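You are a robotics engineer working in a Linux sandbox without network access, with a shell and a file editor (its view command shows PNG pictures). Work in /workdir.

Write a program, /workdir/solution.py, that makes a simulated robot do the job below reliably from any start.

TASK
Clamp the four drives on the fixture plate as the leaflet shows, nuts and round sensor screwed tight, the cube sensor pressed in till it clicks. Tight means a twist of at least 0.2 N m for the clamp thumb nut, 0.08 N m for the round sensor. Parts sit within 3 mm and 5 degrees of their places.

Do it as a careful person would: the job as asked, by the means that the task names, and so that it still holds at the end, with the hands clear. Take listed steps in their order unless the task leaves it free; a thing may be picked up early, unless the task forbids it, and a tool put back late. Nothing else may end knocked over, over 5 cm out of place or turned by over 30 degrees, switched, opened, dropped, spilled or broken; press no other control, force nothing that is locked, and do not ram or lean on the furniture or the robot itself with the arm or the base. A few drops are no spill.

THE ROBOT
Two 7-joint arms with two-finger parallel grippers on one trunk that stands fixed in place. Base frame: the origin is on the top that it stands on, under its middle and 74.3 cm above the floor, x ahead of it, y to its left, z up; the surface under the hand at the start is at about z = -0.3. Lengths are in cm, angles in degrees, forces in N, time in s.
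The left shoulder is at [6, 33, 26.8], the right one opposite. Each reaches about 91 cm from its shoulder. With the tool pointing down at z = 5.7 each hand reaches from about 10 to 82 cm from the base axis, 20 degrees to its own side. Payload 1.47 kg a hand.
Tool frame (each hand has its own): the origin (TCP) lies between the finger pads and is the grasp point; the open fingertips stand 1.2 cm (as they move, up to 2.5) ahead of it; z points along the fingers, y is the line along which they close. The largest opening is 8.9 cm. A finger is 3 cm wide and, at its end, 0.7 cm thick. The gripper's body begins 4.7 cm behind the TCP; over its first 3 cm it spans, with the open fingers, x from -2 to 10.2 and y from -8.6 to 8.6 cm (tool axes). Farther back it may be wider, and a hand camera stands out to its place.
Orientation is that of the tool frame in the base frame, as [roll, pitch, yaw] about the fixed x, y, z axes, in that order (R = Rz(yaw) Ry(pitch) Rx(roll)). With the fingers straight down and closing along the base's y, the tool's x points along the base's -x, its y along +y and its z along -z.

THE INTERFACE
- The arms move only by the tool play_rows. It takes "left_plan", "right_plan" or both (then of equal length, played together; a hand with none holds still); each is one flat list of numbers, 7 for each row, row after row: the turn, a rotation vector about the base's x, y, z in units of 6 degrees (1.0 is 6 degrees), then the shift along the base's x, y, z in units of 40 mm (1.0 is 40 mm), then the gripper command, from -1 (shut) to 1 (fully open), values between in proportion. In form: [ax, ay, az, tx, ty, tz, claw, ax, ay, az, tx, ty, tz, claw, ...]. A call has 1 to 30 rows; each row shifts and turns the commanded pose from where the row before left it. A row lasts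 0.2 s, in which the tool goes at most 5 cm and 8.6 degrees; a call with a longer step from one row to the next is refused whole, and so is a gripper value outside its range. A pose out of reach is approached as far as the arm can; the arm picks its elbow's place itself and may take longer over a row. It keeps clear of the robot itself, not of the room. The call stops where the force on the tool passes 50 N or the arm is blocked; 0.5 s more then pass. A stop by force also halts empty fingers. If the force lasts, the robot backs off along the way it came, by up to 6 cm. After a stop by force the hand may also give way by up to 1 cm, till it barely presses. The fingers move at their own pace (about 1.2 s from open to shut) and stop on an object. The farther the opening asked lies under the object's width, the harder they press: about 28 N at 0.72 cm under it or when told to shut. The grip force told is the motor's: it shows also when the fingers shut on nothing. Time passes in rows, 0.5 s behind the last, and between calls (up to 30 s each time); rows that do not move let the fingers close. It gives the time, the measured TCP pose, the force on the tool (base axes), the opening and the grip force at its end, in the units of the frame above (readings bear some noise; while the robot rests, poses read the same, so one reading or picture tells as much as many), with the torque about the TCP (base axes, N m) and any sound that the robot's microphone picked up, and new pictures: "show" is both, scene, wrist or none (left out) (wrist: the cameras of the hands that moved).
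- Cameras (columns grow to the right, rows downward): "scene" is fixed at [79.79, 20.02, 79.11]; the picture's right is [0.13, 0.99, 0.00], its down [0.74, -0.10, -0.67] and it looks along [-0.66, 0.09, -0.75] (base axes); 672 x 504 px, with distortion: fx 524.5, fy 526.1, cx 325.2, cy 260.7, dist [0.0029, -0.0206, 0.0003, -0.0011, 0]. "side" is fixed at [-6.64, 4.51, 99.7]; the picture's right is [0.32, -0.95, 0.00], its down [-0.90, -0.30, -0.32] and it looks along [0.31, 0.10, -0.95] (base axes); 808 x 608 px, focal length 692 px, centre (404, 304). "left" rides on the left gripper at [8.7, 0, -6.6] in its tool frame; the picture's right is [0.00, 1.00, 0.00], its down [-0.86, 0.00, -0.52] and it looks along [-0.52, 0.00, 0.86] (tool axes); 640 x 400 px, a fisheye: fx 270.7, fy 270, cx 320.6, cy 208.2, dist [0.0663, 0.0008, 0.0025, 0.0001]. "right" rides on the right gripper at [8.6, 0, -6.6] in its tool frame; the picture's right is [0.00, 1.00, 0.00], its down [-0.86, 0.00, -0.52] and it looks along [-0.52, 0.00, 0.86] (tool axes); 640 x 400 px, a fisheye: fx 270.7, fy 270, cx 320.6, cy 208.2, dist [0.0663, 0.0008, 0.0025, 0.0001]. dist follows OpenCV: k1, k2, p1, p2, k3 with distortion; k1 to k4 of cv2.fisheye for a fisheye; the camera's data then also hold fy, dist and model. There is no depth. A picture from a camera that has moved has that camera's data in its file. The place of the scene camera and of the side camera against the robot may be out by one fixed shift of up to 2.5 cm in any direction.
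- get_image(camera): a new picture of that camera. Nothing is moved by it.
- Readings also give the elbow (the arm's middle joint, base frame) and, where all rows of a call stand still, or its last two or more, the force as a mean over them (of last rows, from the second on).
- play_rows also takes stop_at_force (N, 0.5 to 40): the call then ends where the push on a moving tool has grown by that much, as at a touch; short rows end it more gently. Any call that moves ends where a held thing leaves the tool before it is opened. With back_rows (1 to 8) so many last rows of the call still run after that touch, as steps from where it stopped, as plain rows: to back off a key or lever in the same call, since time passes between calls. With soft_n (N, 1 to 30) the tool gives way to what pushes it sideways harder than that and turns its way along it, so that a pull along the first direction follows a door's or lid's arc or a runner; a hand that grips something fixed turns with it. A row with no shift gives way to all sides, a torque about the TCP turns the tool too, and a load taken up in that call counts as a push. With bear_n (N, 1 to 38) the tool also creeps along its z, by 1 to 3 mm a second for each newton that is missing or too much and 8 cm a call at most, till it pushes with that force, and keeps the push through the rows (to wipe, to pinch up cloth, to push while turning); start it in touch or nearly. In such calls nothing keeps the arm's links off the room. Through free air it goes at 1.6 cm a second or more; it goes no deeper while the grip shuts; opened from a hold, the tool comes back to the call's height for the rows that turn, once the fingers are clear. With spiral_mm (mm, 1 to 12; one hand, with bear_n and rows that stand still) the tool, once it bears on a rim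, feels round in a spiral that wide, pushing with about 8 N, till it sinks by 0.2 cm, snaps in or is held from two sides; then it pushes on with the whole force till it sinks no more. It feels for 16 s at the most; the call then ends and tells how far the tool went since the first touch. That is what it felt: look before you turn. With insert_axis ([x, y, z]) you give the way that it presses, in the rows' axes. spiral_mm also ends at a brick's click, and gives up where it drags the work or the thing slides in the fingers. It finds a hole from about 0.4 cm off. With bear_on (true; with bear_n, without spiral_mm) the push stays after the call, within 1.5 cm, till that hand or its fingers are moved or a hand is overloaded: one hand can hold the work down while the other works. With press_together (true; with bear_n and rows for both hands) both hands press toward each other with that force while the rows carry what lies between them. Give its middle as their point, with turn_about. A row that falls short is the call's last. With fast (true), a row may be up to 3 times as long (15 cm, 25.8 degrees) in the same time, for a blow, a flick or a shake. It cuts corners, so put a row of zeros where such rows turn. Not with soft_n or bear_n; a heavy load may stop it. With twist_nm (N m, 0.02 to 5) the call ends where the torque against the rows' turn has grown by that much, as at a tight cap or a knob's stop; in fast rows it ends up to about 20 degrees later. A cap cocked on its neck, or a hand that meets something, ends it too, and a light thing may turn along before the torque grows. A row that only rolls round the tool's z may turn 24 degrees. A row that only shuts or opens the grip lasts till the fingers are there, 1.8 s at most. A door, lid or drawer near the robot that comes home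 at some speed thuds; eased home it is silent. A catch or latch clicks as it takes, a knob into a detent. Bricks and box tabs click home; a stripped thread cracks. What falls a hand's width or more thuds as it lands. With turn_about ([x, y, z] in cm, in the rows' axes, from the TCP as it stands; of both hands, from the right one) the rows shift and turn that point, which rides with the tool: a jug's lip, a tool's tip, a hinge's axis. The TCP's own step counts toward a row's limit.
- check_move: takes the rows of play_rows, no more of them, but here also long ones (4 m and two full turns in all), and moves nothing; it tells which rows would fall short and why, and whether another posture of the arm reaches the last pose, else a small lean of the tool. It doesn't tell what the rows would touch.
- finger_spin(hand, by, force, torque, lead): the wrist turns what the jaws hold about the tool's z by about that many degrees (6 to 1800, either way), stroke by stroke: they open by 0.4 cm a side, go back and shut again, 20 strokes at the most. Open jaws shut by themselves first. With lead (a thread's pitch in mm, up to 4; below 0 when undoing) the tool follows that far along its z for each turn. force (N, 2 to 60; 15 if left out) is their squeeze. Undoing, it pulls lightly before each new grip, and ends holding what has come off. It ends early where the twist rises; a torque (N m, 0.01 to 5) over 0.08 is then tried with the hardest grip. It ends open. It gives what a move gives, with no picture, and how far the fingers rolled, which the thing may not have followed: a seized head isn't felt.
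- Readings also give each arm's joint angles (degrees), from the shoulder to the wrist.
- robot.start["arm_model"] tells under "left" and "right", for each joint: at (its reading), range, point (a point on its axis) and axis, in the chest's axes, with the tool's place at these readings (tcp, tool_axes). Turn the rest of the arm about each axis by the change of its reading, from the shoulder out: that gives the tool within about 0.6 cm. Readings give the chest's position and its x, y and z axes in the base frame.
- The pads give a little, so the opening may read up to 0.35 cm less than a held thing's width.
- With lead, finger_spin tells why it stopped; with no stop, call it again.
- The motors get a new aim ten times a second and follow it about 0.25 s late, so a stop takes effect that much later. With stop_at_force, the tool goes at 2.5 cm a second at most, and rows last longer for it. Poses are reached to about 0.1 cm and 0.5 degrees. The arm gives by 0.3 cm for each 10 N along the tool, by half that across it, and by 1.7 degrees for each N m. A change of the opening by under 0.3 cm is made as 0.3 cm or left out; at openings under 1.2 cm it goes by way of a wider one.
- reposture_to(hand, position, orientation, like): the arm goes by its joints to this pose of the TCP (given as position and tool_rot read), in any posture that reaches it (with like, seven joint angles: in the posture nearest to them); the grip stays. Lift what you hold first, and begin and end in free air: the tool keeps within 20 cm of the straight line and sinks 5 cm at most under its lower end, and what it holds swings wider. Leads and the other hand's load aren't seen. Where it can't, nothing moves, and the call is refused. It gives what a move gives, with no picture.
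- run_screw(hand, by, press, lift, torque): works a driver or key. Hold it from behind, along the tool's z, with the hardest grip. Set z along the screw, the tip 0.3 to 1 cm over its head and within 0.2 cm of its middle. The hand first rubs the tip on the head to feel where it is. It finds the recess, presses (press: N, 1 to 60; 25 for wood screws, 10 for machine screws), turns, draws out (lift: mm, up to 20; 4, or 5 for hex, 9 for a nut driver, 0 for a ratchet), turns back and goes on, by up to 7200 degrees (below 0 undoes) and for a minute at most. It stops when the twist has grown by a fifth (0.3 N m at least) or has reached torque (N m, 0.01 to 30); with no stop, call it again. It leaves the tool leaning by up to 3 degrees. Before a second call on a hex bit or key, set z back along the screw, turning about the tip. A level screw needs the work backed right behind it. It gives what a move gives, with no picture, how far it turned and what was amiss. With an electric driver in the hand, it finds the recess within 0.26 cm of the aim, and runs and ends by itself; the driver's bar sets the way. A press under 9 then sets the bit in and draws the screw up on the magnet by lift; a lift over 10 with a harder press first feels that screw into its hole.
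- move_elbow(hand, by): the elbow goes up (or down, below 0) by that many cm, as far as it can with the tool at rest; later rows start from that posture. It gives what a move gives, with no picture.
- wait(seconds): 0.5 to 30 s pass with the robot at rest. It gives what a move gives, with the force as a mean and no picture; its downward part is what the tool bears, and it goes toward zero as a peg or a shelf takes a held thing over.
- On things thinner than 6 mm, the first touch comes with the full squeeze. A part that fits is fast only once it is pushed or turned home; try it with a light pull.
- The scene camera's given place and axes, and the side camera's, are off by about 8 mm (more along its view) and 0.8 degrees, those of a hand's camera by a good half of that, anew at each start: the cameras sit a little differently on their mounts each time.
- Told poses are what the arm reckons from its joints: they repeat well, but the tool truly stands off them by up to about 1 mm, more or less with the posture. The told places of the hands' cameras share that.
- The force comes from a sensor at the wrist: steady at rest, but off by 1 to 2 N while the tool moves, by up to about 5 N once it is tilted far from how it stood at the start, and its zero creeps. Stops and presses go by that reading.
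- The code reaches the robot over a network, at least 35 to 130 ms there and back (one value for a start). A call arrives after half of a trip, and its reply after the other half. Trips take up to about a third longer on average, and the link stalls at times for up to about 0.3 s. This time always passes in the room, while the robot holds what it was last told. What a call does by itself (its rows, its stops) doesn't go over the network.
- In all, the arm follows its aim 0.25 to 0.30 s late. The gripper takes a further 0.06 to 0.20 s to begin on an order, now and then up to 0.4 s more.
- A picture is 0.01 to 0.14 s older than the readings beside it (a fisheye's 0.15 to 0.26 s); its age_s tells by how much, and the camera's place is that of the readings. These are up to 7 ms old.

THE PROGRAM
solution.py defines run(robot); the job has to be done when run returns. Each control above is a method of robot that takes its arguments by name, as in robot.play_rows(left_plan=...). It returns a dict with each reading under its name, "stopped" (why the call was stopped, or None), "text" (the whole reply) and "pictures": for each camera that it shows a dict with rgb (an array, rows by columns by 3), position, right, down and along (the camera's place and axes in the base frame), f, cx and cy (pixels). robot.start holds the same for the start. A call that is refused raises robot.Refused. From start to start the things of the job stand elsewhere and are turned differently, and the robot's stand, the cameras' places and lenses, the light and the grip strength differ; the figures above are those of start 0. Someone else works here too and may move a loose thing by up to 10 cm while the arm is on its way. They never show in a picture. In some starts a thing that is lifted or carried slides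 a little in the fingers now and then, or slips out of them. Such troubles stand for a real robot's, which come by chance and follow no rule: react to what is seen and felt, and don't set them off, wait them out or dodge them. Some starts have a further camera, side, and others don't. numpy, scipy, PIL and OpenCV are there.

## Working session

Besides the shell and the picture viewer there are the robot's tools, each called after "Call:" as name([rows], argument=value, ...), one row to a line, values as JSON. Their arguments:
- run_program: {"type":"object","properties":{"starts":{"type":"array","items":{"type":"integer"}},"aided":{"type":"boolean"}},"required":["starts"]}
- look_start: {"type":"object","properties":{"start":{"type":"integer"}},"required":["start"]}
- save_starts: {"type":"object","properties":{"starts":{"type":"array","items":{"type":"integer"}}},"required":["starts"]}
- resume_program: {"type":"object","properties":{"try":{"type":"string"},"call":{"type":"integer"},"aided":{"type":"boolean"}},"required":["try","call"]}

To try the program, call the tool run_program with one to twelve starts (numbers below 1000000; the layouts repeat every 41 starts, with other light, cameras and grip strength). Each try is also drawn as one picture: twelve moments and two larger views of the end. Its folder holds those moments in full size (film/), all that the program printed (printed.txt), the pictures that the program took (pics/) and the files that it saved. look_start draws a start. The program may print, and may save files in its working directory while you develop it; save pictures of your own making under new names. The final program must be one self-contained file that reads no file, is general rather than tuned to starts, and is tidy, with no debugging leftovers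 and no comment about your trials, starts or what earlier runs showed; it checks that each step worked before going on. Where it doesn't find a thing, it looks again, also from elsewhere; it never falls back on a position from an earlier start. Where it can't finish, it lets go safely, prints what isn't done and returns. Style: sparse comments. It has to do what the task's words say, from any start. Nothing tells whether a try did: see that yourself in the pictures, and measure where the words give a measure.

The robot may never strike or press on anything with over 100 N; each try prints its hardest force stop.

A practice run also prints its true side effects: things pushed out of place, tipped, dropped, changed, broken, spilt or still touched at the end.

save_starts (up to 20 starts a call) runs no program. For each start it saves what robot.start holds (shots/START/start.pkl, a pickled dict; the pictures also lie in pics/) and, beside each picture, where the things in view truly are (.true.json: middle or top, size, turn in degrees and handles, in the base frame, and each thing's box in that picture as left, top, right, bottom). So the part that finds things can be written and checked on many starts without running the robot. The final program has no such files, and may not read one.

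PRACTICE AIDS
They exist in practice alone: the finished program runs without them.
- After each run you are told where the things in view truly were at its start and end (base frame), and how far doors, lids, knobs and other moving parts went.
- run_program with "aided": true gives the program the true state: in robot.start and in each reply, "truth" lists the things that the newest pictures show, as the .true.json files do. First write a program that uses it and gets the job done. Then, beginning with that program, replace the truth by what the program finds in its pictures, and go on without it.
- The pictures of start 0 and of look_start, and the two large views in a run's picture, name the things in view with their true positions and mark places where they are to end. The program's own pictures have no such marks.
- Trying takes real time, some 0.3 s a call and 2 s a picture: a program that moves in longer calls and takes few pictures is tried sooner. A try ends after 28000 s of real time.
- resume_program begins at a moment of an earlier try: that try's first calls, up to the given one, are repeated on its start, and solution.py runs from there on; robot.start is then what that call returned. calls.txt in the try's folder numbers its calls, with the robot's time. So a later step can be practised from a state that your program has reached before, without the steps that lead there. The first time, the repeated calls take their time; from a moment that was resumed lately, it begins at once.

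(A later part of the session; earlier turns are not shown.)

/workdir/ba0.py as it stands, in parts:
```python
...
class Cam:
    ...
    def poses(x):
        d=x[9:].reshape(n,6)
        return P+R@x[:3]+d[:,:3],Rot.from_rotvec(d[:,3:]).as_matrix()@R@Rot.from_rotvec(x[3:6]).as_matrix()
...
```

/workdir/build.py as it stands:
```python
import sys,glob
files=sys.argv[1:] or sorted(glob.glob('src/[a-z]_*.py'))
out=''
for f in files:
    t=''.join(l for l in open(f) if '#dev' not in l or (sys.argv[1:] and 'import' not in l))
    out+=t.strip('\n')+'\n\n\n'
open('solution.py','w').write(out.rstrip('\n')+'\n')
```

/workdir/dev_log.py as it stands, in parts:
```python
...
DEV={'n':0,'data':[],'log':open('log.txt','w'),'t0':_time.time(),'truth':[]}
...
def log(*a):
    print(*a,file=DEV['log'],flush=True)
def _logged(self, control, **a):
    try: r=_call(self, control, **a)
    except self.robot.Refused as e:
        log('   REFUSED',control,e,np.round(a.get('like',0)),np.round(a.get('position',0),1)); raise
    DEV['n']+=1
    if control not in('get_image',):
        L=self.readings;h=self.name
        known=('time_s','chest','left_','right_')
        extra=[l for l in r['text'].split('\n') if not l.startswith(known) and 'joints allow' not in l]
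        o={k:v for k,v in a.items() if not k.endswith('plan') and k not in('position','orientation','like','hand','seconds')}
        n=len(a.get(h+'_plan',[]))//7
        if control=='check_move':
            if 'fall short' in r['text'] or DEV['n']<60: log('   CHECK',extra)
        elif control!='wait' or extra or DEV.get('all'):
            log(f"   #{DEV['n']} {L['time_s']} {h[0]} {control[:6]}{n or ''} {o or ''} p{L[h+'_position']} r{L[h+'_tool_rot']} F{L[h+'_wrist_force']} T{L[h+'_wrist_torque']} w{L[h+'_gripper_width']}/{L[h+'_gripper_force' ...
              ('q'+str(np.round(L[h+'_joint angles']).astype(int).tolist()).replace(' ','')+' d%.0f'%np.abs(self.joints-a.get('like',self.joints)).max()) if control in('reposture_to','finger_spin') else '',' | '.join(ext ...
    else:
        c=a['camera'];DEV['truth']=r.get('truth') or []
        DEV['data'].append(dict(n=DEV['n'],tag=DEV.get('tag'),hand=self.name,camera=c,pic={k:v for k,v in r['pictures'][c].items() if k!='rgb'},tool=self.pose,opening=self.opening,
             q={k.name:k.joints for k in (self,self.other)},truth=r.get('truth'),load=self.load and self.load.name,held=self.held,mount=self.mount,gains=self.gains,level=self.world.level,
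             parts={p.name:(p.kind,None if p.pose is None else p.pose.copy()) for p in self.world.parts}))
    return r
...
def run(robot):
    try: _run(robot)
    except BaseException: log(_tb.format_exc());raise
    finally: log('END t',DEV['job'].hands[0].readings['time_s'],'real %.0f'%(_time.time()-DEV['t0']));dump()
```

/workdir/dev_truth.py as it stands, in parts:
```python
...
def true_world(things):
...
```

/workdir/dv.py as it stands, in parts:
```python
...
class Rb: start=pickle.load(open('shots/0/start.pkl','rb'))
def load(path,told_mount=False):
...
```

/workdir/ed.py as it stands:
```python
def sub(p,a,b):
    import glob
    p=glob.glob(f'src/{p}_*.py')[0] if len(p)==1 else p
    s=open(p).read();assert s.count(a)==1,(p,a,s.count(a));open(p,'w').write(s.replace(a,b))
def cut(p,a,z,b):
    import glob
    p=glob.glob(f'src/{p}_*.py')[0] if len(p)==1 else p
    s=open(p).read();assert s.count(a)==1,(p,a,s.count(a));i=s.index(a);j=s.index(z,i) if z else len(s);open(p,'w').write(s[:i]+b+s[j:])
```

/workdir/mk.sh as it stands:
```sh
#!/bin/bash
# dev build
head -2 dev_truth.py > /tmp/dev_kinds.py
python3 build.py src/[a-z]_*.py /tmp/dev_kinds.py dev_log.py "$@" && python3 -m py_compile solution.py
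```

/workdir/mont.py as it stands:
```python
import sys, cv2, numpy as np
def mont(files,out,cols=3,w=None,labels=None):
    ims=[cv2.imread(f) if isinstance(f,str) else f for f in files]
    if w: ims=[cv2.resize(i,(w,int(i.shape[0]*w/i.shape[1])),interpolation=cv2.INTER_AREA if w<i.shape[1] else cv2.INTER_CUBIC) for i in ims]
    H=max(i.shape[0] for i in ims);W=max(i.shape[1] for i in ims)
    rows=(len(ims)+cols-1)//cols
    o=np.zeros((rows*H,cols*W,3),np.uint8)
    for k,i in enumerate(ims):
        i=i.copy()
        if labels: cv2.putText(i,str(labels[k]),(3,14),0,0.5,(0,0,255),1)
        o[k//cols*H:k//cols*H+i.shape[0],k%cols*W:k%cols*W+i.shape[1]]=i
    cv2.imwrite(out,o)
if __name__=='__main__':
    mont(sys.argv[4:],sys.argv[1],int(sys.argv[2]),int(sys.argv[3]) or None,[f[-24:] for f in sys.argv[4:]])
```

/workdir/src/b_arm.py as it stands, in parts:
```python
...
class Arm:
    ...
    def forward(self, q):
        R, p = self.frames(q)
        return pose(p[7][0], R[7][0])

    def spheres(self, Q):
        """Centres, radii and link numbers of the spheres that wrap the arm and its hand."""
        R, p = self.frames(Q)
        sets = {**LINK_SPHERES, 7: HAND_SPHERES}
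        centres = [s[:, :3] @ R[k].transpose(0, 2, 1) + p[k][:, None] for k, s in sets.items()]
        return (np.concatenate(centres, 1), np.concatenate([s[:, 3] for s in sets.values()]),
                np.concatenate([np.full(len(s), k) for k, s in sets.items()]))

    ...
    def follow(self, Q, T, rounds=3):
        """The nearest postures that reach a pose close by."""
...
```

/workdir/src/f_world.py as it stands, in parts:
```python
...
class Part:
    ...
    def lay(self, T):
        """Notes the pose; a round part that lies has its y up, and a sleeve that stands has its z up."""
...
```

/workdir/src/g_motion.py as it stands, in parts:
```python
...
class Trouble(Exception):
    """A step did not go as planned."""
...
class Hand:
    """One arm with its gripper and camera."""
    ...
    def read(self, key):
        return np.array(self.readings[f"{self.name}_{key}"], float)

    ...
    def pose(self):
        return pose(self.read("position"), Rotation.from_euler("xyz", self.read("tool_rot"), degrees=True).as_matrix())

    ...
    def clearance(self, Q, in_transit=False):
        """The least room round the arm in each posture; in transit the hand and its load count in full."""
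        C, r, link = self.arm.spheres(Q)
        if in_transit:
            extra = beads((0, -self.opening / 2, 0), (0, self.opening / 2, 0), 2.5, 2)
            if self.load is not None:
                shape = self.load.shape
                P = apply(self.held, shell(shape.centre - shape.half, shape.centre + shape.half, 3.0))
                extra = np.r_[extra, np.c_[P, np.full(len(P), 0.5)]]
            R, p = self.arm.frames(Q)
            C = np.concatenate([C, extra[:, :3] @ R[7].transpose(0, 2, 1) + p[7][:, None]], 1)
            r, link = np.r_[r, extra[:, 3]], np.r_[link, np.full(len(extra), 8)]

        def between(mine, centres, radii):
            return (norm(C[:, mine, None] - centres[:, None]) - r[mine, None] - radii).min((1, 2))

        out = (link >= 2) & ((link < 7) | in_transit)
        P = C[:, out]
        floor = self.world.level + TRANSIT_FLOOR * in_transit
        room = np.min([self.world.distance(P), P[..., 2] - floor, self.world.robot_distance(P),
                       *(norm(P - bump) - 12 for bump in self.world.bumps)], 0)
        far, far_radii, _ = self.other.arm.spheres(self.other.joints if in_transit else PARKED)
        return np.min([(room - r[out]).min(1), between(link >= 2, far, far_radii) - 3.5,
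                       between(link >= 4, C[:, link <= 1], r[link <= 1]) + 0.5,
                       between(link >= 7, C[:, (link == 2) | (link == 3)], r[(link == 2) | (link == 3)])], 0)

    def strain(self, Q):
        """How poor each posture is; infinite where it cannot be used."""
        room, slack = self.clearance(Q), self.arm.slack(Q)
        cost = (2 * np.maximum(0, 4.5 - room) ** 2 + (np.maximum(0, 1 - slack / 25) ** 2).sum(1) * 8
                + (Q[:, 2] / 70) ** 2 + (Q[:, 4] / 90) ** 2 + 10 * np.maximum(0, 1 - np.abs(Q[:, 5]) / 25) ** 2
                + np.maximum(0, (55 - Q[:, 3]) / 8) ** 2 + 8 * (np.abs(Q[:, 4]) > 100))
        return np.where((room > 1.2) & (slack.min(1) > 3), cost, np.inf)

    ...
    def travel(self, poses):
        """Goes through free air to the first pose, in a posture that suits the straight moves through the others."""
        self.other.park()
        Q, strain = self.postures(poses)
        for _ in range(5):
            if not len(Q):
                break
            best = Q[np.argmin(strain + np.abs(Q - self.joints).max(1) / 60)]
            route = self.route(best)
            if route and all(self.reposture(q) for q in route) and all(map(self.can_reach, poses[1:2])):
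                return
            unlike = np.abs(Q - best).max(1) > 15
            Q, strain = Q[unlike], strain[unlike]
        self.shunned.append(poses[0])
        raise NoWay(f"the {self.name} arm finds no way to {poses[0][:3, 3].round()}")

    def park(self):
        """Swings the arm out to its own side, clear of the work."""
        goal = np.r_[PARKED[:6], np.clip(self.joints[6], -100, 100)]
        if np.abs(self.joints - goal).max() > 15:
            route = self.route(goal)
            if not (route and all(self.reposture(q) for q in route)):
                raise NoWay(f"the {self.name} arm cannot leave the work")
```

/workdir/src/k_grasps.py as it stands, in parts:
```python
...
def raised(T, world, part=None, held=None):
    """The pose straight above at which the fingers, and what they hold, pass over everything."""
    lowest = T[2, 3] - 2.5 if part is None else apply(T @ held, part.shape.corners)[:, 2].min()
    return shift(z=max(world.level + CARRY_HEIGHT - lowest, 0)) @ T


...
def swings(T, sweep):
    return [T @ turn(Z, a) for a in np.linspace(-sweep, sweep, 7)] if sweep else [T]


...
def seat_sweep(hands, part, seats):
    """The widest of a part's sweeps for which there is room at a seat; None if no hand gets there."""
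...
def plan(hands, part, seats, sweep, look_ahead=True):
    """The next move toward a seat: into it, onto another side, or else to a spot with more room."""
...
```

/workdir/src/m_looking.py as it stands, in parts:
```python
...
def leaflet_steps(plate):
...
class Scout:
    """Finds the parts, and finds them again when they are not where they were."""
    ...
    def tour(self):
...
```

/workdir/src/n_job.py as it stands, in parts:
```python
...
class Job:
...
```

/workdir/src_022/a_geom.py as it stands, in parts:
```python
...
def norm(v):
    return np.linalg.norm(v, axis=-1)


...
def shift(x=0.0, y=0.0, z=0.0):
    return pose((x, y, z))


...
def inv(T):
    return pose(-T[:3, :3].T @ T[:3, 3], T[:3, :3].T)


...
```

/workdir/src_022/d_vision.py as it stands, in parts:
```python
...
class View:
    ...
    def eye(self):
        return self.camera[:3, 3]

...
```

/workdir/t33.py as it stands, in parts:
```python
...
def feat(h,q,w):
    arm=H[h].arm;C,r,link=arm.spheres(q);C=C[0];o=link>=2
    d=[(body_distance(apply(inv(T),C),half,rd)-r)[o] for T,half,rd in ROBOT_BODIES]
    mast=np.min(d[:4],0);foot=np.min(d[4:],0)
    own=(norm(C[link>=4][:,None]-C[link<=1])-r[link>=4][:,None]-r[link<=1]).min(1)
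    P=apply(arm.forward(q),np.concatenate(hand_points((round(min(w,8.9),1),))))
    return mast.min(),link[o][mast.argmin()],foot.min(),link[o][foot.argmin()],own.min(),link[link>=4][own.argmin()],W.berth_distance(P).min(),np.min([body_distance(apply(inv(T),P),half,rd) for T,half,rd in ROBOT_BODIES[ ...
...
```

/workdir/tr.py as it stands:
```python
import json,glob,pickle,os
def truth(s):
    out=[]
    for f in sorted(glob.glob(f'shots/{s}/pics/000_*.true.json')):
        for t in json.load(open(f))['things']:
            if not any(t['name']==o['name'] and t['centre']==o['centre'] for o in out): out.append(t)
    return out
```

```bash
cd /workdir && cat > /tmp/x.py <<'EOF'
import sys;sys.argv=sys.argv[:1]
exec(open('t33.py').read().split('ok=[]')[0])
L=open('runs/023_start10/log.txt').read().split('\n')
for i,l in enumerate(L):
    if 'CHECK' in l and 'short' in l:
        q=np.array(eval(re.search(r' q(\[.*?\])',L[i-1])[1]),float);sh=float(re.search(r'short by (\S+)',l)[1]);arm=H['r'].arm;T=arm.forward(q)
        for z in np.linspace(0,14-sh,10): q=arm.follow(q,shift(z=-z)@T)[0][0]
        C,r,link=arm.spheres(q);C=C[0]
        d=norm(C[:,None]-C)-r[:,None]-r
        print(sh,q.round(),'mast %.1f/%d foot %.1f/%d own %.1f/%d berth %.1f hm %.1f'%feat('r',q,3),{(a,b):round(float(d[link==a][:,link==b].min()),1) for a,b in((3,0),(3,1),(4,0),(4,1),(5,0),(5,1),(7,4))})
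        for z in np.linspace(14-sh,14,10): q=arm.follow(q,shift(z=-z)@T)[0][0]
        print('   end',q.round(),'mast %.1f/%d foot %.1f/%d own %.1f/%d berth %.1f hm %.1f'%feat('r',q,3))
EOF
PYTHONPATH=. python3 /tmp/x.py | head -8;  python3 t33.py runs/022_start* | cut -c1-200 | tail -22
```

```text
022_start6 109 l [15.45,15.6,5.65] [-160   61 -117  177   62   62  120] mast 9.5/7 foot 4.3/7 own 4.9/5 berth 3.1 hm 10.1  would meet the robot's body
022_start6 684 l [22.7,23.6,7.48] [ 156   94 -109  175   71   95   61] mast 6.2/3 foot 5.9/7 own 5.7/4 berth 5.5 hm 20.2  would meet the robot's body
022_start6 706 l [22.65,23.57,8.53] [ 155   95 -112  175   68   97   90] mast 6.1/3 foot 5.9/7 own 5.9/4 berth 5.0 hm 19.2  would meet the robot's body
022_start6 728 l [22.64,23.49,8.61] [ 157   91 -114  175   66   93 -118] mast 6.8/3 foot 5.9/7 own 5.9/4 berth 5.5 hm 16.2  would meet the robot's body
022_start6 751 l [22.69,23.52,8.62] [ 156   91 -114  175   66   93  -88] mast 6.6/3 foot 8.2/7 own 5.9/4 berth 7.3 hm 19.2  would meet the robot's body
022_start6 772 l [22.66,23.55,8.69] [ 157   92 -114  175   66   93  -57] mast 6.8/3 foot 6.9/7 own 5.9/4 berth 6.5 hm 18.7  would meet the robot's body
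022_start6 793 l [22.67,23.58,8.6] [ 155   95 -112  175   68   97  121] mast 6.1/3 foot 2.9/7 own 5.9/4 berth 1.9 hm 18.6  would meet the robot's body
022_start6 814 l [22.65,23.57,8.67] [ 156   93 -113  175   67   95   31] mast 6.4/3 foot 5.5/7 own 5.9/4 berth 5.3 hm 20.4  would meet the robot's body
0 [(-0.6, 7, 'start3', 83), (0.1, 7, 'start0', 169), (0.3, 7, 'start3', 80), (0.4, 7, 'start0', 147), (0.5, 7, 'start0', 103), (0.5, 7, 'start0', 111), (0.6, 7, 'start0', 171)]
2 [(0.9, 7, 'start0', 516), (1.6, 7, 'start7', 70), (2.4, 7, 'start0', 519), (3.1, 7, 'start7', 56), (3.9, 7, 'start6', 764), (4.5, 7, 'start0', 506), (6.4, 7, 'start0', 343)]
4 [(1.9, 7, 'start0', 520), (2.4, 7, 'start0', 515), (2.6, 7, 'start6', 789), (2.9, 4, 'start7', 68), (3.1, 7, 'start7', 58), (3.6, 7, 'start6', 739), (3.6, 7, 'start0', 516)]
6 [(-1.6, 20, 'start0', 346), (0.4, 18, 'start7', 56), (0.6, 28, 'start6', 806), (1.1, 16, 'start0', 385), (1.5, 12, 'start0', 513), (1.7, 12, 'start0', 519), (2.0, 20, 'start6', 790)]
7 [(0.7, 0, 'start0', 153), (0.9, 0, 'start0', 133), (0.9, 0, 'start0', 123), (1.1, 1, 'start0', 135), (1.1, 1, 'start0', 163), (1.1, 1, 'start0', 99), (1.2, 1, 'start0', 93)]Traceback (most recent call last):
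  File "/tmp/x.py", line 2, in <module>
    exec(open('t33.py').read().split('ok=[]')[0])
    ~~~~^^^^^^^^^^^^^^^^^^^^^^^^^^^^^^^^^^^^^^^^^
  File "<string>", line 1, in <module>
  File "/workdir/dv.py", line 3, in <module>
    globals().update({k:v for k,v in importlib.import_module(sorted(os.path.basename(f)[:-3] for f in glob.glob('src/[a-z]_*.py'))[-1]).__dict__.items() if not k.startswith('__')})
                                     ~~~~~~~~~~~~~~~~~~~~~~~^^^^^^^^^^^^^^^^^^^^^^^^^^^^^^^^^^^^^^^^^^^^^^^^^^^^^^^^^^^^^^^^^^^^^^^^^^^
    return _bootstrap._gcd_import(name[level:], package, level)
           ~~~~~~~~~~~~~~~~~~~~~~^^^^^^^^^^^^^^^^^^^^^^^^^^^^^^
  File "/workdir/src/n_job.py", line 1, in <module>
    from m_looking import *  #dev
    ^^^^^^^^^^^^^^^^^^^^^^^
  File "/workdir/src/m_looking.py", line 1, in <module>
    from k_grasps import *  #dev
    ^^^^^^^^^^^^^^^^^^^^^^
  File "/workdir/src/k_grasps.py", line 1, in <module>
    from h_finding import *  #dev
    ^^^^^^^^^^^^^^^^^^^^^^^
  File "/workdir/src/h_finding.py", line 1, in <module>
    from g_motion import *  #dev
    ^^^^^^^^^^^^^^^^^^^^^^
  File "/workdir/src/g_motion.py", line 1, in <module>
    from f_world import *  #dev
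    ^^^^^^^^^^^^^^^^^^^^^
  File "/workdir/src/f_world.py", line 1, in <module>
    from d_vision import *  #dev
    ^^^^^^^^^^^^^^^^^^^^^^
  File "/workdir/src/d_vision.py", line 1, in <module>
    from c_shapes import *  #dev
    ^^^^^^^^^^^^^^^^^^^^^^
  File "/workdir/src/c_shapes.py", line 1, in <module>
    from b_arm import *  #dev
    ^^^^^^^^^^^^^^^^^^^
  File "/workdir/src/b_arm.py", line 1, in <module>
    from a_geom import *  #dev
    ^^^^^^^^^^^^^^^^^^^^
  File "/workdir/src/a_geom.py", line 10, in <module>
    import cv2
ModuleNotFoundError: No module named 'cv2'
```

```bash
cd /workdir && cp /tmp/x.py t36.py && python3 t36.py | head -8
```

```text
9.2 [  33.  -47.   39.  167. -166.  -31.   36.] mast 9.4/7 foot 4.1/7 own 3.0/5 berth 2.0 hm 10.6 {(3, 0): 12.7, (3, 1): 5.0, (4, 0): 10.4, (4, 1): 7.8, (5, 0): 3.0, (5, 1): 9.0, (7, 4): 6.5}
   end [  16.  -30.   66.  172. -156.   -6.   37.] mast 8.0/7 foot 2.3/5 own 1.4/5 berth 2.0 hm 10.1
8.1 [  26.  -47.   43.  168. -159.  -31.   29.] mast 9.2/7 foot 4.0/7 own 2.9/5 berth 2.0 hm 10.6 {(3, 0): 12.4, (3, 1): 5.0, (4, 0): 10.2, (4, 1): 7.6, (5, 0): 2.9, (5, 1): 9.3, (7, 4): 6.5}
   end [  13.  -31.   65.  172. -150.   -8.   28.] mast 8.5/7 foot 2.6/5 own 1.7/5 berth 2.0 hm 10.5
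8.1 [  29.  -47.   41.  168. -160.  -31.   27.] mast 8.9/7 foot 3.9/7 own 2.8/5 berth 2.0 hm 10.3 {(3, 0): 12.4, (3, 1): 4.9, (4, 0): 10.1, (4, 1): 7.5, (5, 0): 2.8, (5, 1): 9.2, (7, 4): 6.5}
   end [  16.  -30.   62.  172. -150.   -8.   27.] mast 8.0/7 foot 2.5/5 own 1.5/5 berth 2.0 hm 10.1
5.2 [ 43. -29.  50. 168. 168. -22.  82.] mast 8.2/7 foot 4.3/7 own 2.3/5 berth 2.4 hm 9.9 {(3, 0): 12.3, (3, 1): 4.9, (4, 0): 9.0, (4, 1): 7.5, (5, 0): 2.3, (5, 1): 8.1, (7, 4): 6.5}
   end [ 14. -26.  84. 169. 173.  -8.  86.] mast 8.0/7 foot 2.9/5 own 1.8/5 berth 2.4 hm 10.0
```

```bash
cd /workdir && python3 - <<'EOF'
from ed import *
cut('g','        def between(mine','        out = (link','''        def between(links, centres, radii):
            mine = np.isin(link, links)
            return (norm(C[:, mine, None] - centres[:, None]) - r[mine, None] - radii).min((1, 2))

        def own(links):
            return C[:, np.isin(link, links)], r[np.isin(link, links)]

''')
cut('g','        return np.min([(room - r[out])','    def strain','''        return np.min([(room - r[out]).min(1), between(range(2, 9), far, far_radii) - 3.5, between((4, 5), *own((0, 1))) - 1.9,
                       between((7, 8), *own((0, 1))) + 0.5, between((7, 8), *own((2, 3)))], 0)

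''')
sub('g','self.shunned.append(poses[0])','self.shunned += [poses[0]] * 4')
EOF
cat > t37.py <<'EOF'
# kinematic dry run: tour + all moves with routes
from dv import *
N=dict(legs=0,deg=0)
def setq(h,q):
    T=h.arm.forward(q);R=h.readings
    R[h.name+'_joint angles']=q;R[h.name+'_position']=T[:3,3];R[h.name+'_tool_rot']=Rotation.from_matrix(T[:3,:3]).as_euler('xyz',degrees=True)
def call(self,c,**a):
    if c=='reposture_to': N['legs']+=1;N['deg']+=np.abs(self.joints-a['like']).max();setq(self,np.array(a['like']))
    return dict(text='',stopped=None)
Hand.call=call;Scout.open_look=staticmethod(lambda h:1)
out=[];_i=Trouble.__init__
Trouble.__init__=lambda self,*a:out.append('!!'+a[0][4:30])
for s in map(int,sys.argv[1:]):
    rb=Rb();rb.start=pickle.load(open(f'shots/{s}/start.pkl','rb'));J=Job(rb);out.clear();N.update(legs=0,deg=0);t0=time.time()
    out.append('tour %d/%d'%(len(J.scout.tour()),N['legs']))
    W=true_world(tr.truth(s));H=J.hands;J.scout.world=W
    for h in H: h.world=W;h.readings[h.name+'_gripper_width']=3
    P={p.name:p for p in W.parts};n={}
    for st in leaflet_steps(P['plate1']):
        k=st.part.kind;n[k]=n.get(k,0)+1;name=k+str(n[k])
        if name not in P: continue
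        for h in H: h.shunned=[]
        p=P[name];p.lay(p.pose);base=P['plate1'].pose@(shift(z=9.1) if k=='cube' else np.eye(4));S=[base@a for a in st.seats];o=name[:2]+':'
        for i in range(5):
            sw=seat_sweep(H,p,S);b=sw is not None and plan(H,p,S,sw)
            if not b: o+='NONE';p.lay(S[0]);break
            h,g,goal=b;o+=h.name[0];H.sort(key=lambda x:x is not h);here=p.pose
            try:
                T=p.pose@g.tool;h.travel([raised(T,W,p,inv(g.tool)),T]);h.load,h.held,h.load_width,p.pose=p,inv(g.tool),0,None
                T=goal@g.tool;h.travel([raised(T,W,p,inv(g.tool)),T]+swings(T,1.3*sw*any(goal is T for T in S))[::6])
            except NoWay: goal=here
            h.load=None;p.lay(goal)
            if any(goal is T for T in S): break
        if len(o)>4+(k in('round','cube')): out.append(o)
    for h in H:
        with contextlib.suppress(NoWay): h.park()
    print(s,' '.join(out),'legs %d deg %d'%(N['legs'],N['deg']),round(time.time()-t0),flush=True)
EOF
export OMP_NUM_THREADS=1; (timeout 570 python3 t37.py $(seq 0 20) > /tmp/a.txt 2>&1 &  timeout 570 python3 t37.py $(seq 21 40) > /tmp/b.txt 2>&1; wait); cat /tmp/a.txt /tmp/b.txt | cut -c1-200
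```

```text
0 tour 11/17 legs 69 deg 4890 44
1 tour 11/17 cu:llr legs 71 deg 4692 24
2 tour 11/17 cu:lll legs 73 deg 5577 22
3 tour 11/17 cu:lll legs 78 deg 5241 21
4 tour 11/17 cu:rrr legs 64 deg 3835 13
5 tour 11/17 nu:NONE cu:NONE legs 57 deg 3606 15
6 tour 11/17 cu:NONE legs 60 deg 4028 17
7 tour 11/17 ro:lll legs 77 deg 4506 27
8 tour 11/17 ro:lrl nu:rr cu:llr legs 108 deg 5992 34
9 tour 11/17 ba:lr legs 86 deg 5204 21
10 tour 11/17 ro:lrr nu:rr legs 71 deg 4751 19
11 tour 11/17 ro:lrr legs 70 deg 4934 25
12 tour 11/17 ro:lrr legs 72 deg 4377 23
13 tour 11/17 cu:llr legs 75 deg 4900 22
14 tour 11/17 ro:NONE nu:ll cu:rrl legs 88 deg 5135 50
15 tour 11/17 cu:lll legs 86 deg 6333 36
16 tour 11/17 nu:rl nu:NONE cu:rlr legs 73 deg 4848 26
17 tour 11/17 ro:lrr co:rr nu:ll legs 89 deg 5390 29
18 tour 11/17 legs 59 deg 4754 22
19 tour 11/17 ro:rrr nu:ll legs 90 deg 5430 29
20 tour 11/17 nu:ll nu:ll legs 85 deg 5601 26
21 tour 11/17 ro:lrl legs 102 deg 6762 34
22 tour 11/17 ro:llr nu:ll legs 90 deg 5898 31
23 tour 11/17 nu:rl cu:lll legs 82 deg 5415 32
24 tour 11/17 ro:lll cu:llr legs 91 deg 5132 31
25 tour 11/17 ro:lll legs 58 deg 4702 16
26 tour 11/17 cu:llr legs 79 deg 4923 27
27 tour 11/17 ro:lrr nu:lr legs 99 deg 6450 31
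28 tour 11/17 ro:rrl legs 102 deg 6481 37
29 tour 11/17 nu:ll legs 78 deg 5379 21
30 tour 11/17 ro:rrr ba:rr nu:rl legs 84 deg 5529 47
31 tour 11/17 legs 68 deg 4268 17
32 tour 11/17 ro:lrr ba:rr cu:lll legs 79 deg 5016 50
33 tour 11/17 ro:llr legs 82 deg 5977 26
34 tour 11/17 ro:rll nu:rr cu:llr legs 90 deg 4954 30
35 tour 11/17 cu:lll legs 76 deg 6261 28
36 tour 11/17 cu:lll legs 82 deg 5536 33
37 tour 11/17 legs 78 deg 5083 22
38 tour 11/17 ba:rr legs 89 deg 5519 38
```

```bash
cd /workdir && python3 - <<'EOF'
from ed import *
sub('dev_log.py',"    except BaseException: log(_tb.format_exc());raise","    except Exception as e: log(_tb.format_exc());print('CRASH',repr(e)[:100])")
sub('dev_log.py'," or DEV['n']<60","")
EOF
./mk.sh
```

```text
(no output)
```

Call:
run_program(starts=[3,4,6,14,10,13,15,16,19,20], aided=true)

```text
start 3: the program ran to its end; ended at 1326 s after 617 calls; force stops 0; side effects: none; picture: runs/024_start3/film.png
truly, at the start (base frame, cm): fixture plate middle [29.5, 17.2, 5.3], turned -97.0 degrees; comb block middle [41.4, 32.8, 1.2], turned 148.0 degrees; comb block middle [48.9, 19.1, 1.2], turned -111.0 degrees; red test drive middle [24.7, 34.1, 3.8], turned -87.0 degrees; yellow test drive middle [24.4, 39.3, 3.8], turned -87.0 degrees; blue test drive middle [24.9, 31.5, 3.8], turned -87.0 degrees; green test drive middle [24.6, 36.7, 3.8], turned -87.0 degrees; spacer sleeve middle [36.4, 1.3, 3.9], turned -97.0 degrees; spacer sleeve middle [35.7, -4.3, 3.9], turned -97.0 degrees; clamp bar middle [41.2, 13.8, 0.5], turned -109.0 degrees; clamp thumb nut middle [18.1, 19.6, 0.6], turned -178.0 degrees; clamp thumb nut middle [27.5, -7.2, 0.6], turned -154.0 degrees; round sensor middle [16.5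, -0.3, 0.5], turned 121.0 degrees; cube sensor middle [24.1, 2.3, 1.1], turned 8.0 degrees; drive fixture leaflet middle [61.7, 13.4, 12.9], turned -97.0 degrees; drive holder middle [24.7, 35.4, 0.9], turned -87.0 degrees
truly, at the end (base frame, cm): fixture plate middle [29.5, 17.1, 5.3], turned -96.0 degrees; comb block middle [34.4, 16.6, 2.5], turned 83.0 degrees; comb block middle [24.7, 17.6, 2.5], turned -96.0 degrees; red test drive middle [29.9, 21.0, 5.3], turned -96.0 degrees; yellow test drive middle [29.6, 18.4, 5.3], turned -96.0 degrees; blue test drive middle [29.4, 15.8, 5.3], turned -96.0 degrees; green test drive middle [29.0, 13.2, 5.3], turned -96.0 degrees; spacer sleeve middle [30.3, 24.3, 5.1], turned -90.0 degrees; spacer sleeve middle [28.8, 10.0, 5.1], turned -90.0 degrees; clamp bar middle [29.5, 17.2, 9.6], turned -96.0 degrees; clamp thumb nut middle [28.7, 10.0, 10.9], turned 179.0 degrees; clamp thumb nut middle [30.3, 24.3, 10.9], turned 175.0 degrees; round sensor middle [23.6, 10.3, 3.6], turned -146.0 degrees; cube sensor middle [29.5, 17.2, 11.1], turned 84.0 degrees
Trying again: the red drive is not seen in its seat.
Trying again: the yellow drive is not seen in its seat.
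Trying again: the blue drive is not seen in its seat.
Trying again: the green drive is not seen in its seat.
Trying again: the left arm cannot leave the work.
The fixture is built.

start 4: the program ran to its end; ended at 1386 s after 617 calls; force stops 0; side effects: none; picture: runs/024_start4/film.png
truly, at the start (base frame, cm): fixture plate middle [31.9, 10.5, 5.6], turned -96.0 degrees; comb block middle [50.4, 5.9, 1.5], turned -103.0 degrees; comb block middle [46.6, -11.8, 1.5], turned 82.0 degrees; red test drive middle [32.2, 27.9, 4.1], turned -101.0 degrees; yellow test drive middle [33.1, 33.1, 4.1], turned -101.0 degrees; blue test drive middle [31.7, 25.4, 4.1], turned -101.0 degrees; green test drive middle [32.6, 30.5, 4.1], turned -101.0 degrees; spacer sleeve middle [39.1, -5.4, 4.2], turned -93.0 degrees; spacer sleeve middle [38.8, -11.0, 4.2], turned -93.0 degrees; clamp bar middle [45.0, 7.6, 0.8], turned -102.0 degrees; clamp thumb nut middle [45.7, 25.2, 0.9], turned -123.0 degrees; clamp thumb nut middle [13.1, 4.8, 0.9], turned -94.0 degrees; round sensor middle [49.1, 19.6, 0.8], turned -14.0 degrees; cube sensor middle [14.1, 12.2, 0.8], turned -19.0 degrees; drive holder middle [32.4, 29.2, 1.2], turned -101.0 degrees; peg board middle [32.8, -7.9, 1.1], turned -93.0 degrees
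truly, at the end (base frame, cm): fixture plate middle [31.7, 10.6, 5.6], turned -97.0 degrees; comb block middle [26.8, 11.1, 2.8], turned -97.0 degrees; comb block middle [36.5, 10.0, 2.8], turned 84.0 degrees; red test drive middle [32.1, 14.4, 5.6], turned -97.0 degrees; yellow test drive middle [31.8, 11.9, 5.6], turned -97.0 degrees; blue test drive middle [31.6, 9.3, 5.6], turned -97.0 degrees; green test drive middle [31.2, 6.6, 5.6], turned -97.0 degrees; spacer sleeve middle [32.5, 17.7, 5.4], turned -100.0 degrees; spacer sleeve middle [30.9, 3.4, 5.4], turned -102.0 degrees; clamp bar middle [31.7, 10.6, 9.9], turned -97.0 degrees; clamp thumb nut middle [32.5, 17.7, 11.2], turned -166.0 degrees; clamp thumb nut middle [30.9, 3.4, 11.2], turned -114.0 degrees; round sensor middle [25.7, 3.8, 3.9], turned 71.0 degrees; cube sensor middle [31.7, 10.6, 11.4], turned -97.0 degrees
Trying again: the first comb is not seen in its seat.
Trying again: the red drive is not seen in its seat.
Trying again: the yellow drive is not seen in its seat.
Trying again: the green drive is not seen in its seat.
The fixture is built.

start 6: the program ran to its end; ended at 1379 s after 631 calls; force stops 0; side effects: none; picture: runs/024_start6/film.png
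truly, at the start (base frame, cm): fixture plate middle [23.4, 46.2, 5.5], turned -177.0 degrees; comb block middle [38.4, 64.2, 1.4], turned 79.0 degrees; comb block middle [44.7, 46.1, 1.4], turned -90.0 degrees; red test drive middle [18.5, 63.3, 4.0], turned -129.0 degrees; yellow test drive middle [21.8, 67.4, 4.0], turned -129.0 degrees; blue test drive middle [16.9, 61.3, 4.0], turned -129.0 degrees; green test drive middle [20.2, 65.3, 4.0], turned -129.0 degrees; spacer sleeve middle [43.0, 32.6, 4.1], turned -97.0 degrees; spacer sleeve middle [42.3, 27.0, 4.1], turned -97.0 degrees; clamp bar middle [38.5, 48.1, 0.7], turned -98.0 degrees; clamp thumb nut middle [22.8, 31.3, 0.8], turned -82.0 degrees; clamp thumb nut middle [22.7, 23.6, 0.8], turned -43.0 degrees; round sensor middle [35.9, 29.6, 1.3], turned -82.0 degrees; cube sensor middle [35.1, 21.9, 0.7], turned -126.0 degrees; memory strip middle [29.3, 10.2, 2.0], turned -3.0 degrees; memory strip middle [29.4, 12.6, 2.0], turned -3.0 degrees
truly, at the end (base frame, cm): fixture plate middle [23.2, 46.0, 5.5], turned -177.0 degrees; comb block middle [23.4, 41.0, 2.7], turned 3.0 degrees; comb block middle [23.0, 50.8, 2.7], turned -177.0 degrees; red test drive middle [27.1, 46.0, 5.5], turned -178.0 degrees; yellow test drive middle [24.4, 45.9, 5.5], turned -178.0 degrees; blue test drive middle [21.9, 45.8, 5.5], turned -177.0 degrees; green test drive middle [19.3, 45.8, 5.5], turned -177.0 degrees; spacer sleeve middle [30.4, 46.2, 5.3], turned -86.0 degrees; spacer sleeve middle [16.0, 45.6, 5.3], turned -23.0 degrees; clamp bar middle [23.2, 45.9, 9.8], turned -178.0 degrees; clamp thumb nut middle [16.0, 45.6, 11.1], turned -111.0 degrees; clamp thumb nut middle [30.4, 46.3, 11.1],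 turned -36.0 degrees; round sensor middle [15.6, 50.8, 3.8], turned 116.0 degrees; cube sensor middle [23.2, 45.9, 11.3], turned 92.0 degrees; drive holder middle [19.3, 64.3, 1.1], turned -129.0 degrees
Trying again: the right arm cannot leave the work.
Trying again: the second comb is not seen in its seat.
Trying again: the green drive is not seen in its seat.
Trying again: the second sleeve is no longer where it was.
The fixture is built.

start 14: the program ran to its end; ended at 1732 s after 814 calls; force stops 0; side effects: none; picture: runs/024_start14/film.png
truly, at the start (base frame, cm): fixture plate middle [20.3, 17.3, 5.6], turned 172.0 degrees; comb block middle [43.6, 21.9, 1.5], turned -115.0 degrees; comb block middle [42.0, 3.8, 1.5], turned 78.0 degrees; red test drive middle [27.0, 31.0, 4.1], turned -105.0 degrees; yellow test drive middle [28.3, 36.0, 4.1], turned -105.0 degrees; blue test drive middle [26.3, 28.5, 4.1], turned -105.0 degrees; green test drive middle [27.7, 33.5, 4.1], turned -105.0 degrees; spacer sleeve middle [32.3, -1.1, 4.2], turned -95.0 degrees; spacer sleeve middle [31.9, -6.7, 4.2], turned -95.0 degrees; clamp bar middle [36.9, 18.8, 0.8], turned -97.0 degrees; clamp thumb nut middle [13.8, -7.8, 0.9], turned -132.0 degrees; clamp thumb nut middle [26.3, -10.2, 0.9], turned -138.0 degrees; round sensor middle [33.8, 5.1, 0.8], turned 124.0 degrees; cube sensor middle [14.4, 6.3, 0.8], turned -150.0 degrees; drive fixture leaflet middle [57.1, 11.9, 13.2], turned -95.0 degrees; peg board middle [25.9, -3.4, 1.1], turned -95.0 degrees
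truly, at the end (base frame, cm): fixture plate middle [22.4, 17.1, 5.6], turned 171.0 degrees; comb block middle [23.1, 21.9, 2.8], turned 170.0 degrees; comb block middle [21.6, 12.2, 2.8], turned -9.0 degrees; red test drive middle [26.1, 16.4, 5.6], turned 171.0 degrees; yellow test drive middle [23.6, 16.9, 5.6], turned 171.0 degrees; blue test drive middle [21.1, 17.3, 5.6], turned 171.0 degrees; green test drive middle [18.5, 17.7, 5.6], turned 171.0 degrees; spacer sleeve middle [29.5, 15.8, 5.4], turned -110.0 degrees; spacer sleeve middle [15.3, 18.3, 5.4], turned -100.0 degrees; clamp bar middle [22.3, 17.0, 9.9], turned 171.0 degrees; clamp thumb nut middle [15.3, 18.3, 11.2], turned -147.0 degrees; clamp thumb nut middle [29.5, 15.9, 11.2], turned -97.0 degrees; round sensor middle [16.0, 23.4, 3.9], turned -140.0 degrees; cube sensor middle [22.3, 17.0, 11.4], turned 81.0 degrees
Trying again: the left arm finds no way to [16. 23. 18.].
Trying again: the second comb is not seen in its seat.
Trying again: the red drive is not seen in its seat.
Trying again: the yellow drive is not seen in its seat.
Trying again: the fixture plate is no longer where it was.
The fixture is built.

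start 10: the program ran to its end; ended at 1337 s after 594 calls; force stops 0; side effects: none; picture: runs/024_start10/film.png
truly, at the start (base frame, cm): fixture plate middle [29.3, 11.4, 5.5], turned -92.0 degrees; comb block middle [41.6, 26.9, 1.4], turned -158.0 degrees; comb block middle [46.6, 1.0, 1.4], turned -74.0 degrees; red test drive middle [28.4, 27.7, 4.0], turned -88.0 degrees; yellow test drive middle [28.2, 32.9, 4.0], turned -88.0 degrees; blue test drive middle [28.5, 25.1, 4.0], turned -88.0 degrees; green test drive middle [28.3, 30.3, 4.0], turned -88.0 degrees; spacer sleeve middle [37.2, -3.8, 4.1], turned -92.0 degrees; spacer sleeve middle [37.0, -9.4, 4.1], turned -92.0 degrees; clamp bar middle [40.1, 9.4, 0.7], turned -92.0 degrees; clamp thumb nut middle [12.5, -2.5, 0.8], turned 111.0 degrees; clamp thumb nut middle [47.1, -9.6, 0.8], turned -26.0 degrees; round sensor middle [18.2, -16.6, 0.7], turned 119.0 degrees; cube sensor middle [25.7, -5.7, 1.3], turned -1.0 degrees; drive fixture leaflet middle [61.6, 10.0, 13.1], turned -92.0 degrees; peg board middle [30.9, -6.4, 1.0], turned -92.0 degrees
truly, at the end (base frame, cm): fixture plate middle [29.3, 11.4, 5.5], turned -93.0 degrees; comb block middle [24.3, 11.6, 2.7], turned -93.0 degrees; comb block middle [34.1, 11.2, 2.7], turned 87.0 degrees; red test drive middle [29.3, 15.3, 5.5], turned -93.0 degrees; yellow test drive middle [29.3, 12.7, 5.5], turned -93.0 degrees; blue test drive middle [29.1, 10.1, 5.5], turned -93.0 degrees; green test drive middle [29.0, 7.5, 5.5], turned -93.0 degrees; spacer sleeve middle [29.6, 18.6, 5.3], turned -92.0 degrees; spacer sleeve middle [28.9, 4.3, 5.3], turned -88.0 degrees; clamp bar middle [29.3, 11.5, 9.8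], turned -93.0 degrees; clamp thumb nut middle [28.9, 4.2, 11.1], turned 98.0 degrees; clamp thumb nut middle [29.6, 18.6, 11.1], turned -44.0 degrees; round sensor middle [23.7, 4.2, 3.8], turned 103.0 degrees; cube sensor middle [29.3, 11.5, 11.3], turned 87.0 degrees
The fixture is built.

start 13: the program ran to its end; ended at 1610 s after 743 calls; force stops 0; side effects: none; picture: runs/024_start13/film.png
truly, at the start (base frame, cm): fixture plate middle [25.4, 15.7, 5.1], turned 167.0 degrees; comb block middle [46.2, 34.3, 1.0], turned -79.0 degrees; comb block middle [43.4, 6.4, 1.0], turned 88.0 degrees; red test drive middle [27.9, 34.7, 3.6], turned -96.0 degrees; yellow test drive middle [28.5, 39.9, 3.6], turned -96.0 degrees; blue test drive middle [27.6, 32.1, 3.6], turned -96.0 degrees; green test drive middle [28.2, 37.3, 3.6], turned -96.0 degrees; spacer sleeve middle [36.8, 3.3, 3.8], turned -94.0 degrees; spacer sleeve middle [36.4, -2.3, 3.8], turned -94.0 degrees; clamp bar middle [39.3, 17.0, 0.4], turned -90.0 degrees; clamp thumb nut middle [3.2, 10.7, 0.5], turned -25.0 degrees; clamp thumb nut middle [44.1, -5.1, 0.5], turned -39.0 degrees; round sensor middle [39.8, 35.8, 0.4], turned 39.0 degrees; cube sensor middle [16.7, -0.6, 0.3], turned 80.0 degrees; drive holder middle [28.0, 36.0, 0.7], turned -96.0 degrees; peg board middle [30.4, 0.9, 0.6], turned -94.0 degrees
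truly, at the end (base frame, cm): fixture plate middle [25.6, 15.9, 5.1], turned 166.0 degrees; comb block middle [26.8, 20.7, 2.3], turned 166.0 degrees; comb block middle [24.5, 11.2, 2.3], turned -14.0 degrees; red test drive middle [29.4, 15.0, 5.1], turned 166.0 degrees; yellow test drive middle [26.8, 15.7, 5.1], turned 166.0 degrees; blue test drive middle [24.4, 16.4, 5.1], turned 166.0 degrees; green test drive middle [21.8, 16.9, 5.1], turned 167.0 degrees; spacer sleeve middle [32.5, 14.2, 5.0], turned -76.0 degrees; spacer sleeve middle [18.6, 17.7, 5.0], turned -108.0 degrees; clamp bar middle [25.5, 16.0, 9.5], turned -14.0 degrees; clamp thumb nut middle [18.6, 17.7, 10.8], turned -68.0 degrees; clamp thumb nut middle [32.6, 14.2, 10.8], turned -79.0 degrees; round sensor middle [19.7, 22.8, 3.5], turned -27.0 degrees; cube sensor middle [25.5, 16.0, 10.9], turned -14.0 degrees
Trying again: the first comb is not seen in its seat.
Trying again: the second comb does not go into its seat.
Trying again: the red drive is not seen in its seat.
Trying again: the yellow drive is not seen in its seat.
Trying again: the blue drive is not seen in its seat.
Trying again: the green drive is not seen in its seat.
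The fixture is built.

start 15: the program ran to its end; ended at 1621 s after 775 calls; force stops 0; side effects: none; picture: runs/024_start15/film.png
truly, at the start (base frame, cm): fixture plate middle [17.4, 13.5, 5.2], turned 114.0 degrees; comb block middle [46.5, 22.6, 1.1], turned -103.0 degrees; comb block middle [46.5, 5.0, 1.1], turned 90.0 degrees; red test drive middle [29.2, 31.2, 3.7], turned -89.0 degrees; yellow test drive middle [29.2, 36.4, 3.7], turned -89.0 degrees; blue test drive middle [29.3, 28.6, 3.7], turned -89.0 degrees; green test drive middle [29.2, 33.8, 3.7], turned -89.0 degrees; spacer sleeve middle [25.8, -2.6, 3.8], turned -93.0 degrees; spacer sleeve middle [25.6, -8.2, 3.8], turned -93.0 degrees; clamp bar middle [40.1, 21.1, 0.4], turned 95.0 degrees; clamp thumb nut middle [34.5, -9.6, 0.5], turned -87.0 degrees; clamp thumb nut middle [30.8, 9.8, 0.5], turned -41.0 degrees; round sensor middle [37.1, 1.6, 0.4], turned 167.0 degrees; cube sensor middle [9.4, -8.7, 0.7], turned -171.0 degrees; peg board middle [19.5, -5.1, 0.7], turned -93.0 degrees; memory strip middle [31.0, -17.0, 1.7], turned 2.0 degrees
truly, at the end (base frame, cm): fixture plate middle [17.3, 13.4, 5.2], turned 113.0 degrees; comb block middle [21.9, 15.3, 2.4], turned 112.0 degrees; comb block middle [12.8, 11.5, 2.4], turned -67.0 degrees; red test drive middle [18.7, 9.8, 5.2], turned 113.0 degrees; yellow test drive middle [17.8, 12.2, 5.2], turned 113.0 degrees; blue test drive middle [16.8, 14.6, 5.2], turned 112.0 degrees; green test drive middle [15.9, 17.0, 5.2], turned 113.0 degrees; spacer sleeve middle [20.1, 6.7, 5.0], turned -89.0 degrees; spacer sleeve middle [14.6, 20.0, 5.0], turned -90.0 degrees; clamp bar middle [17.3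, 13.4, 9.5], turned 113.0 degrees; clamp thumb nut middle [14.6, 20.0, 10.8], turned -110.0 degrees; clamp thumb nut middle [20.1, 6.7, 10.8], turned -71.0 degrees; round sensor middle [19.3, 22.2, 3.6], turned -49.0 degrees; cube sensor middle [17.3, 13.4, 11.0], turned -157.0 degrees
Trying again: the yellow drive is not seen in its seat.
Trying again: the right arm cannot leave the work.
Trying again: the right arm cannot leave the work.
Trying again: the right arm finds no way to [  9. -10.  17.].
Trying again: the fingers did not close on the cube sensor.
Trying again: the fingers did not close on the cube sensor.
The fixture is built.

start 16: the program ran to its end; ended at 1436 s after 645 calls; force stops 0; side effects: none; picture: runs/024_start16/film.png
truly, at the start (base frame, cm): fixture plate middle [28.1, 12.4, 4.7], turned -88.0 degrees; comb block middle [44.7, 27.3, 0.6], turned 97.0 degrees; comb block middle [44.9, 5.0, 0.6], turned 96.0 degrees; red test drive middle [28.3, 29.7, 3.2], turned -92.0 degrees; yellow test drive middle [28.5, 34.9, 3.2], turned -92.0 degrees; blue test drive middle [28.2, 27.1, 3.2], turned -92.0 degrees; green test drive middle [28.4, 32.3, 3.2], turned -92.0 degrees; spacer sleeve middle [38.2, -0.6, 3.4], turned -82.0 degrees; spacer sleeve middle [39.0, -6.2, 3.4], turned -82.0 degrees; clamp bar middle [39.7, 20.4, -0.1], turned -93.0 degrees; clamp thumb nut middle [12.8, 0.5, 0.1], turned -176.0 degrees; clamp thumb nut middle [43.4, -15.2, 0.1], turned -31.0 degrees; round sensor middle [18.5, -2.0, 0.0], turned 113.0 degrees; cube sensor middle [15.0, 12.8, -0.1], turned 100.0 degrees; drive fixture leaflet middle [59.0, 16.3, 12.4], turned -91.0 degrees; peg board middle [32.4, -4.3, 0.2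], turned -82.0 degrees
truly, at the end (base frame, cm): fixture plate middle [28.0, 12.5, 4.7], turned -88.0 degrees; comb block middle [32.9, 12.6, 1.9], turned 92.0 degrees; comb block middle [23.1, 12.3, 1.9], turned -87.0 degrees; red test drive middle [28.0, 16.3, 4.7], turned -88.0 degrees; yellow test drive middle [27.9, 13.8, 4.7], turned -88.0 degrees; blue test drive middle [28.1, 11.2, 4.7], turned -88.0 degrees; green test drive middle [28.2, 8.5, 4.7], turned -88.0 degrees; spacer sleeve middle [27.7, 19.7, 4.6], turned -87.0 degrees; spacer sleeve middle [28.3, 5.3, 4.6], turned -89.0 degrees; clamp bar middle [28.0, 12.5, 9.0], turned -88.0 degrees; clamp thumb nut middle [28.3, 5.3, 10.4], turned -180.0 degrees; clamp thumb nut middle [27.7, 19.7, 10.4], turned -42.0 degrees; round sensor middle [23.2, 4.9, 3.1], turned 19.0 degrees; cube sensor middle [28.0, 12.5, 10.5], turned 2.0 degrees
Trying again: the round sensor did not stay as it was set down.
Trying again: the red drive is not seen in its seat.
Trying again: the yellow drive is not seen in its seat.
Trying again: the green drive is not seen in its seat.
The fixture is built.

start 19: the program ran to its end; ended at 1346 s after 615 calls; force stops 0; side effects: none; picture: runs/024_start19/film.png
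truly, at the start (base frame, cm): fixture plate middle [26.3, 19.2, 4.8], turned -83.0 degrees; comb block middle [41.1, 37.1, 0.6], turned 108.0 degrees; comb block middle [43.7, 6.7, 0.6], turned 88.0 degrees; red test drive middle [25.3, 34.8, 3.2], turned -87.0 degrees; yellow test drive middle [25.0, 40.0, 3.2], turned -87.0 degrees; blue test drive middle [25.4, 32.2, 3.2], turned -87.0 degrees; green test drive middle [25.2, 37.4, 3.2], turned -87.0 degrees; spacer sleeve middle [36.9, 3.7, 3.4], turned -81.0 degrees; spacer sleeve middle [37.8, -1.8, 3.4], turned -81.0 degrees; clamp bar middle [36.9, 21.9, 0.0], turned -86.0 degrees; clamp thumb nut middle [10.6, 21.0, 0.1], turned 160.0 degrees; clamp thumb nut middle [27.7, -0.5, 0.7], turned 95.0 degrees; round sensor middle [43.0, 18.5, 0.0], turned 93.0 degrees; cube sensor middle [33.6, 2.1, 0.5], turned 27.0 degrees; peg board middle [31.3, 0.0, 0.2], turned -81.0 degrees; drive fixture leaflet middle [58.5, 22.9, 12.4], turned -83.0 degrees
truly, at the end (base frame, cm): fixture plate middle [26.4, 19.2, 4.8], turned -83.0 degrees; comb block middle [31.3, 19.8, 1.9], turned 97.0 degrees; comb block middle [21.5, 18.7, 1.9], turned -84.0 degrees; red test drive middle [26.0, 23.1, 4.7], turned -83.0 degrees; yellow test drive middle [26.3, 20.5, 4.7], turned -83.0 degrees; blue test drive middle [26.6, 17.9, 4.7], turned -83.0 degrees; green test drive middle [26.8, 15.3, 4.7], turned -84.0 degrees; spacer sleeve middle [25.6, 26.4, 4.6], turned -82.0 degrees; spacer sleeve middle [27.2, 12.1, 4.6], turned -82.0 degrees; clamp bar middle [26.5, 19.2, 9.1], turned 97.0 degrees; clamp thumb nut middle [27.2, 12.0, 10.4], turned 141.0 degrees; clamp thumb nut middle [25.5, 26.3, 10.4], turned 75.0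 degrees; round sensor middle [22.1, 11.2, 3.1], turned -52.0 degrees; cube sensor middle [26.5, 19.2, 10.6], turned -83.0 degrees
Trying again: the first comb is no longer where it was.
Trying again: the yellow drive is not seen in its seat.
Trying again: the blue drive is not seen in its seat.
Trying again: the green drive is not seen in its seat.
The fixture is built.

start 20: the program ran to its end; ended at 1584 s after 798 calls; force stops 0; side effects: none; picture: runs/024_start20/film.png
truly, at the start (base frame, cm): fixture plate middle [29.8, 24.9, 5.3], turned -91.0 degrees; comb block middle [47.6, 25.8, 1.2], turned -111.0 degrees; comb block middle [47.1, 12.6, 1.2], turned -78.0 degrees; red test drive middle [25.9, 42.3, 3.8], turned -90.0 degrees; yellow test drive middle [25.9, 47.5, 3.8], turned -90.0 degrees; blue test drive middle [25.9, 39.7, 3.8], turned -90.0 degrees; green test drive middle [25.9, 44.9, 3.8], turned -90.0 degrees; spacer sleeve middle [37.3, 10.9, 3.9], turned -93.0 degrees; spacer sleeve middle [37.0, 5.3, 3.9], turned -93.0 degrees; clamp bar middle [10.7, 18.3, 0.5], turned 131.0 degrees; clamp thumb nut middle [17.7, 34.1, 0.6], turned 171.0 degrees; clamp thumb nut middle [28.9, 0.1, 0.6], turned -132.0 degrees; round sensor middle [26.8, 9.3, 1.2], turned -153.0 degrees; cube sensor middle [46.5, -0.6, 0.5], turned 36.0 degrees; peg board middle [30.9, 8.5, 0.8], turned -93.0 degrees; memory strip middle [31.7, -5.3, 1.8], turned -1.0 degrees
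truly, at the end (base frame, cm): fixture plate middle [29.7, 24.9, 5.3], turned -92.0 degrees; comb block middle [24.9, 25.2, 2.5], turned -93.0 degrees; comb block middle [34.7, 24.8, 2.5], turned 88.0 degrees; red test drive middle [30.0, 28.8, 5.3], turned -92.0 degrees; yellow test drive middle [29.9, 26.3, 5.3], turned -92.0 degrees; blue test drive middle [29.7, 23.7, 5.3], turned -92.0 degrees; green test drive middle [29.6, 21.1, 5.3], turned -92.0 degrees; spacer sleeve middle [30.1, 32.1, 5.1], turned -97.0 degrees; spacer sleeve middle [29.5, 17.8, 5.1], turned -96.0 degrees; clamp bar middle [29.8, 24.8, 9.6], turned 88.0 degrees; clamp thumb nut middle [29.5, 17.7, 10.9], turned 154.0 degrees; clamp thumb nut middle [30.0, 32.1, 10.9], turned 166.0 degrees; round sensor middle [24.3, 17.7, 3.7], turned 116.0 degrees; cube sensor middle [29.8, 24.8, 11.1], turned 88.0 degrees
Trying again: the round sensor is no longer where it was.
Trying again: the green drive is not seen in its seat.
Trying again: the fixture plate is no longer where it was.
Trying again: the cube sensor slipped out of the fingers.
Trying again: the cube sensor slipped out of the fingers.
The fixture is built.
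```

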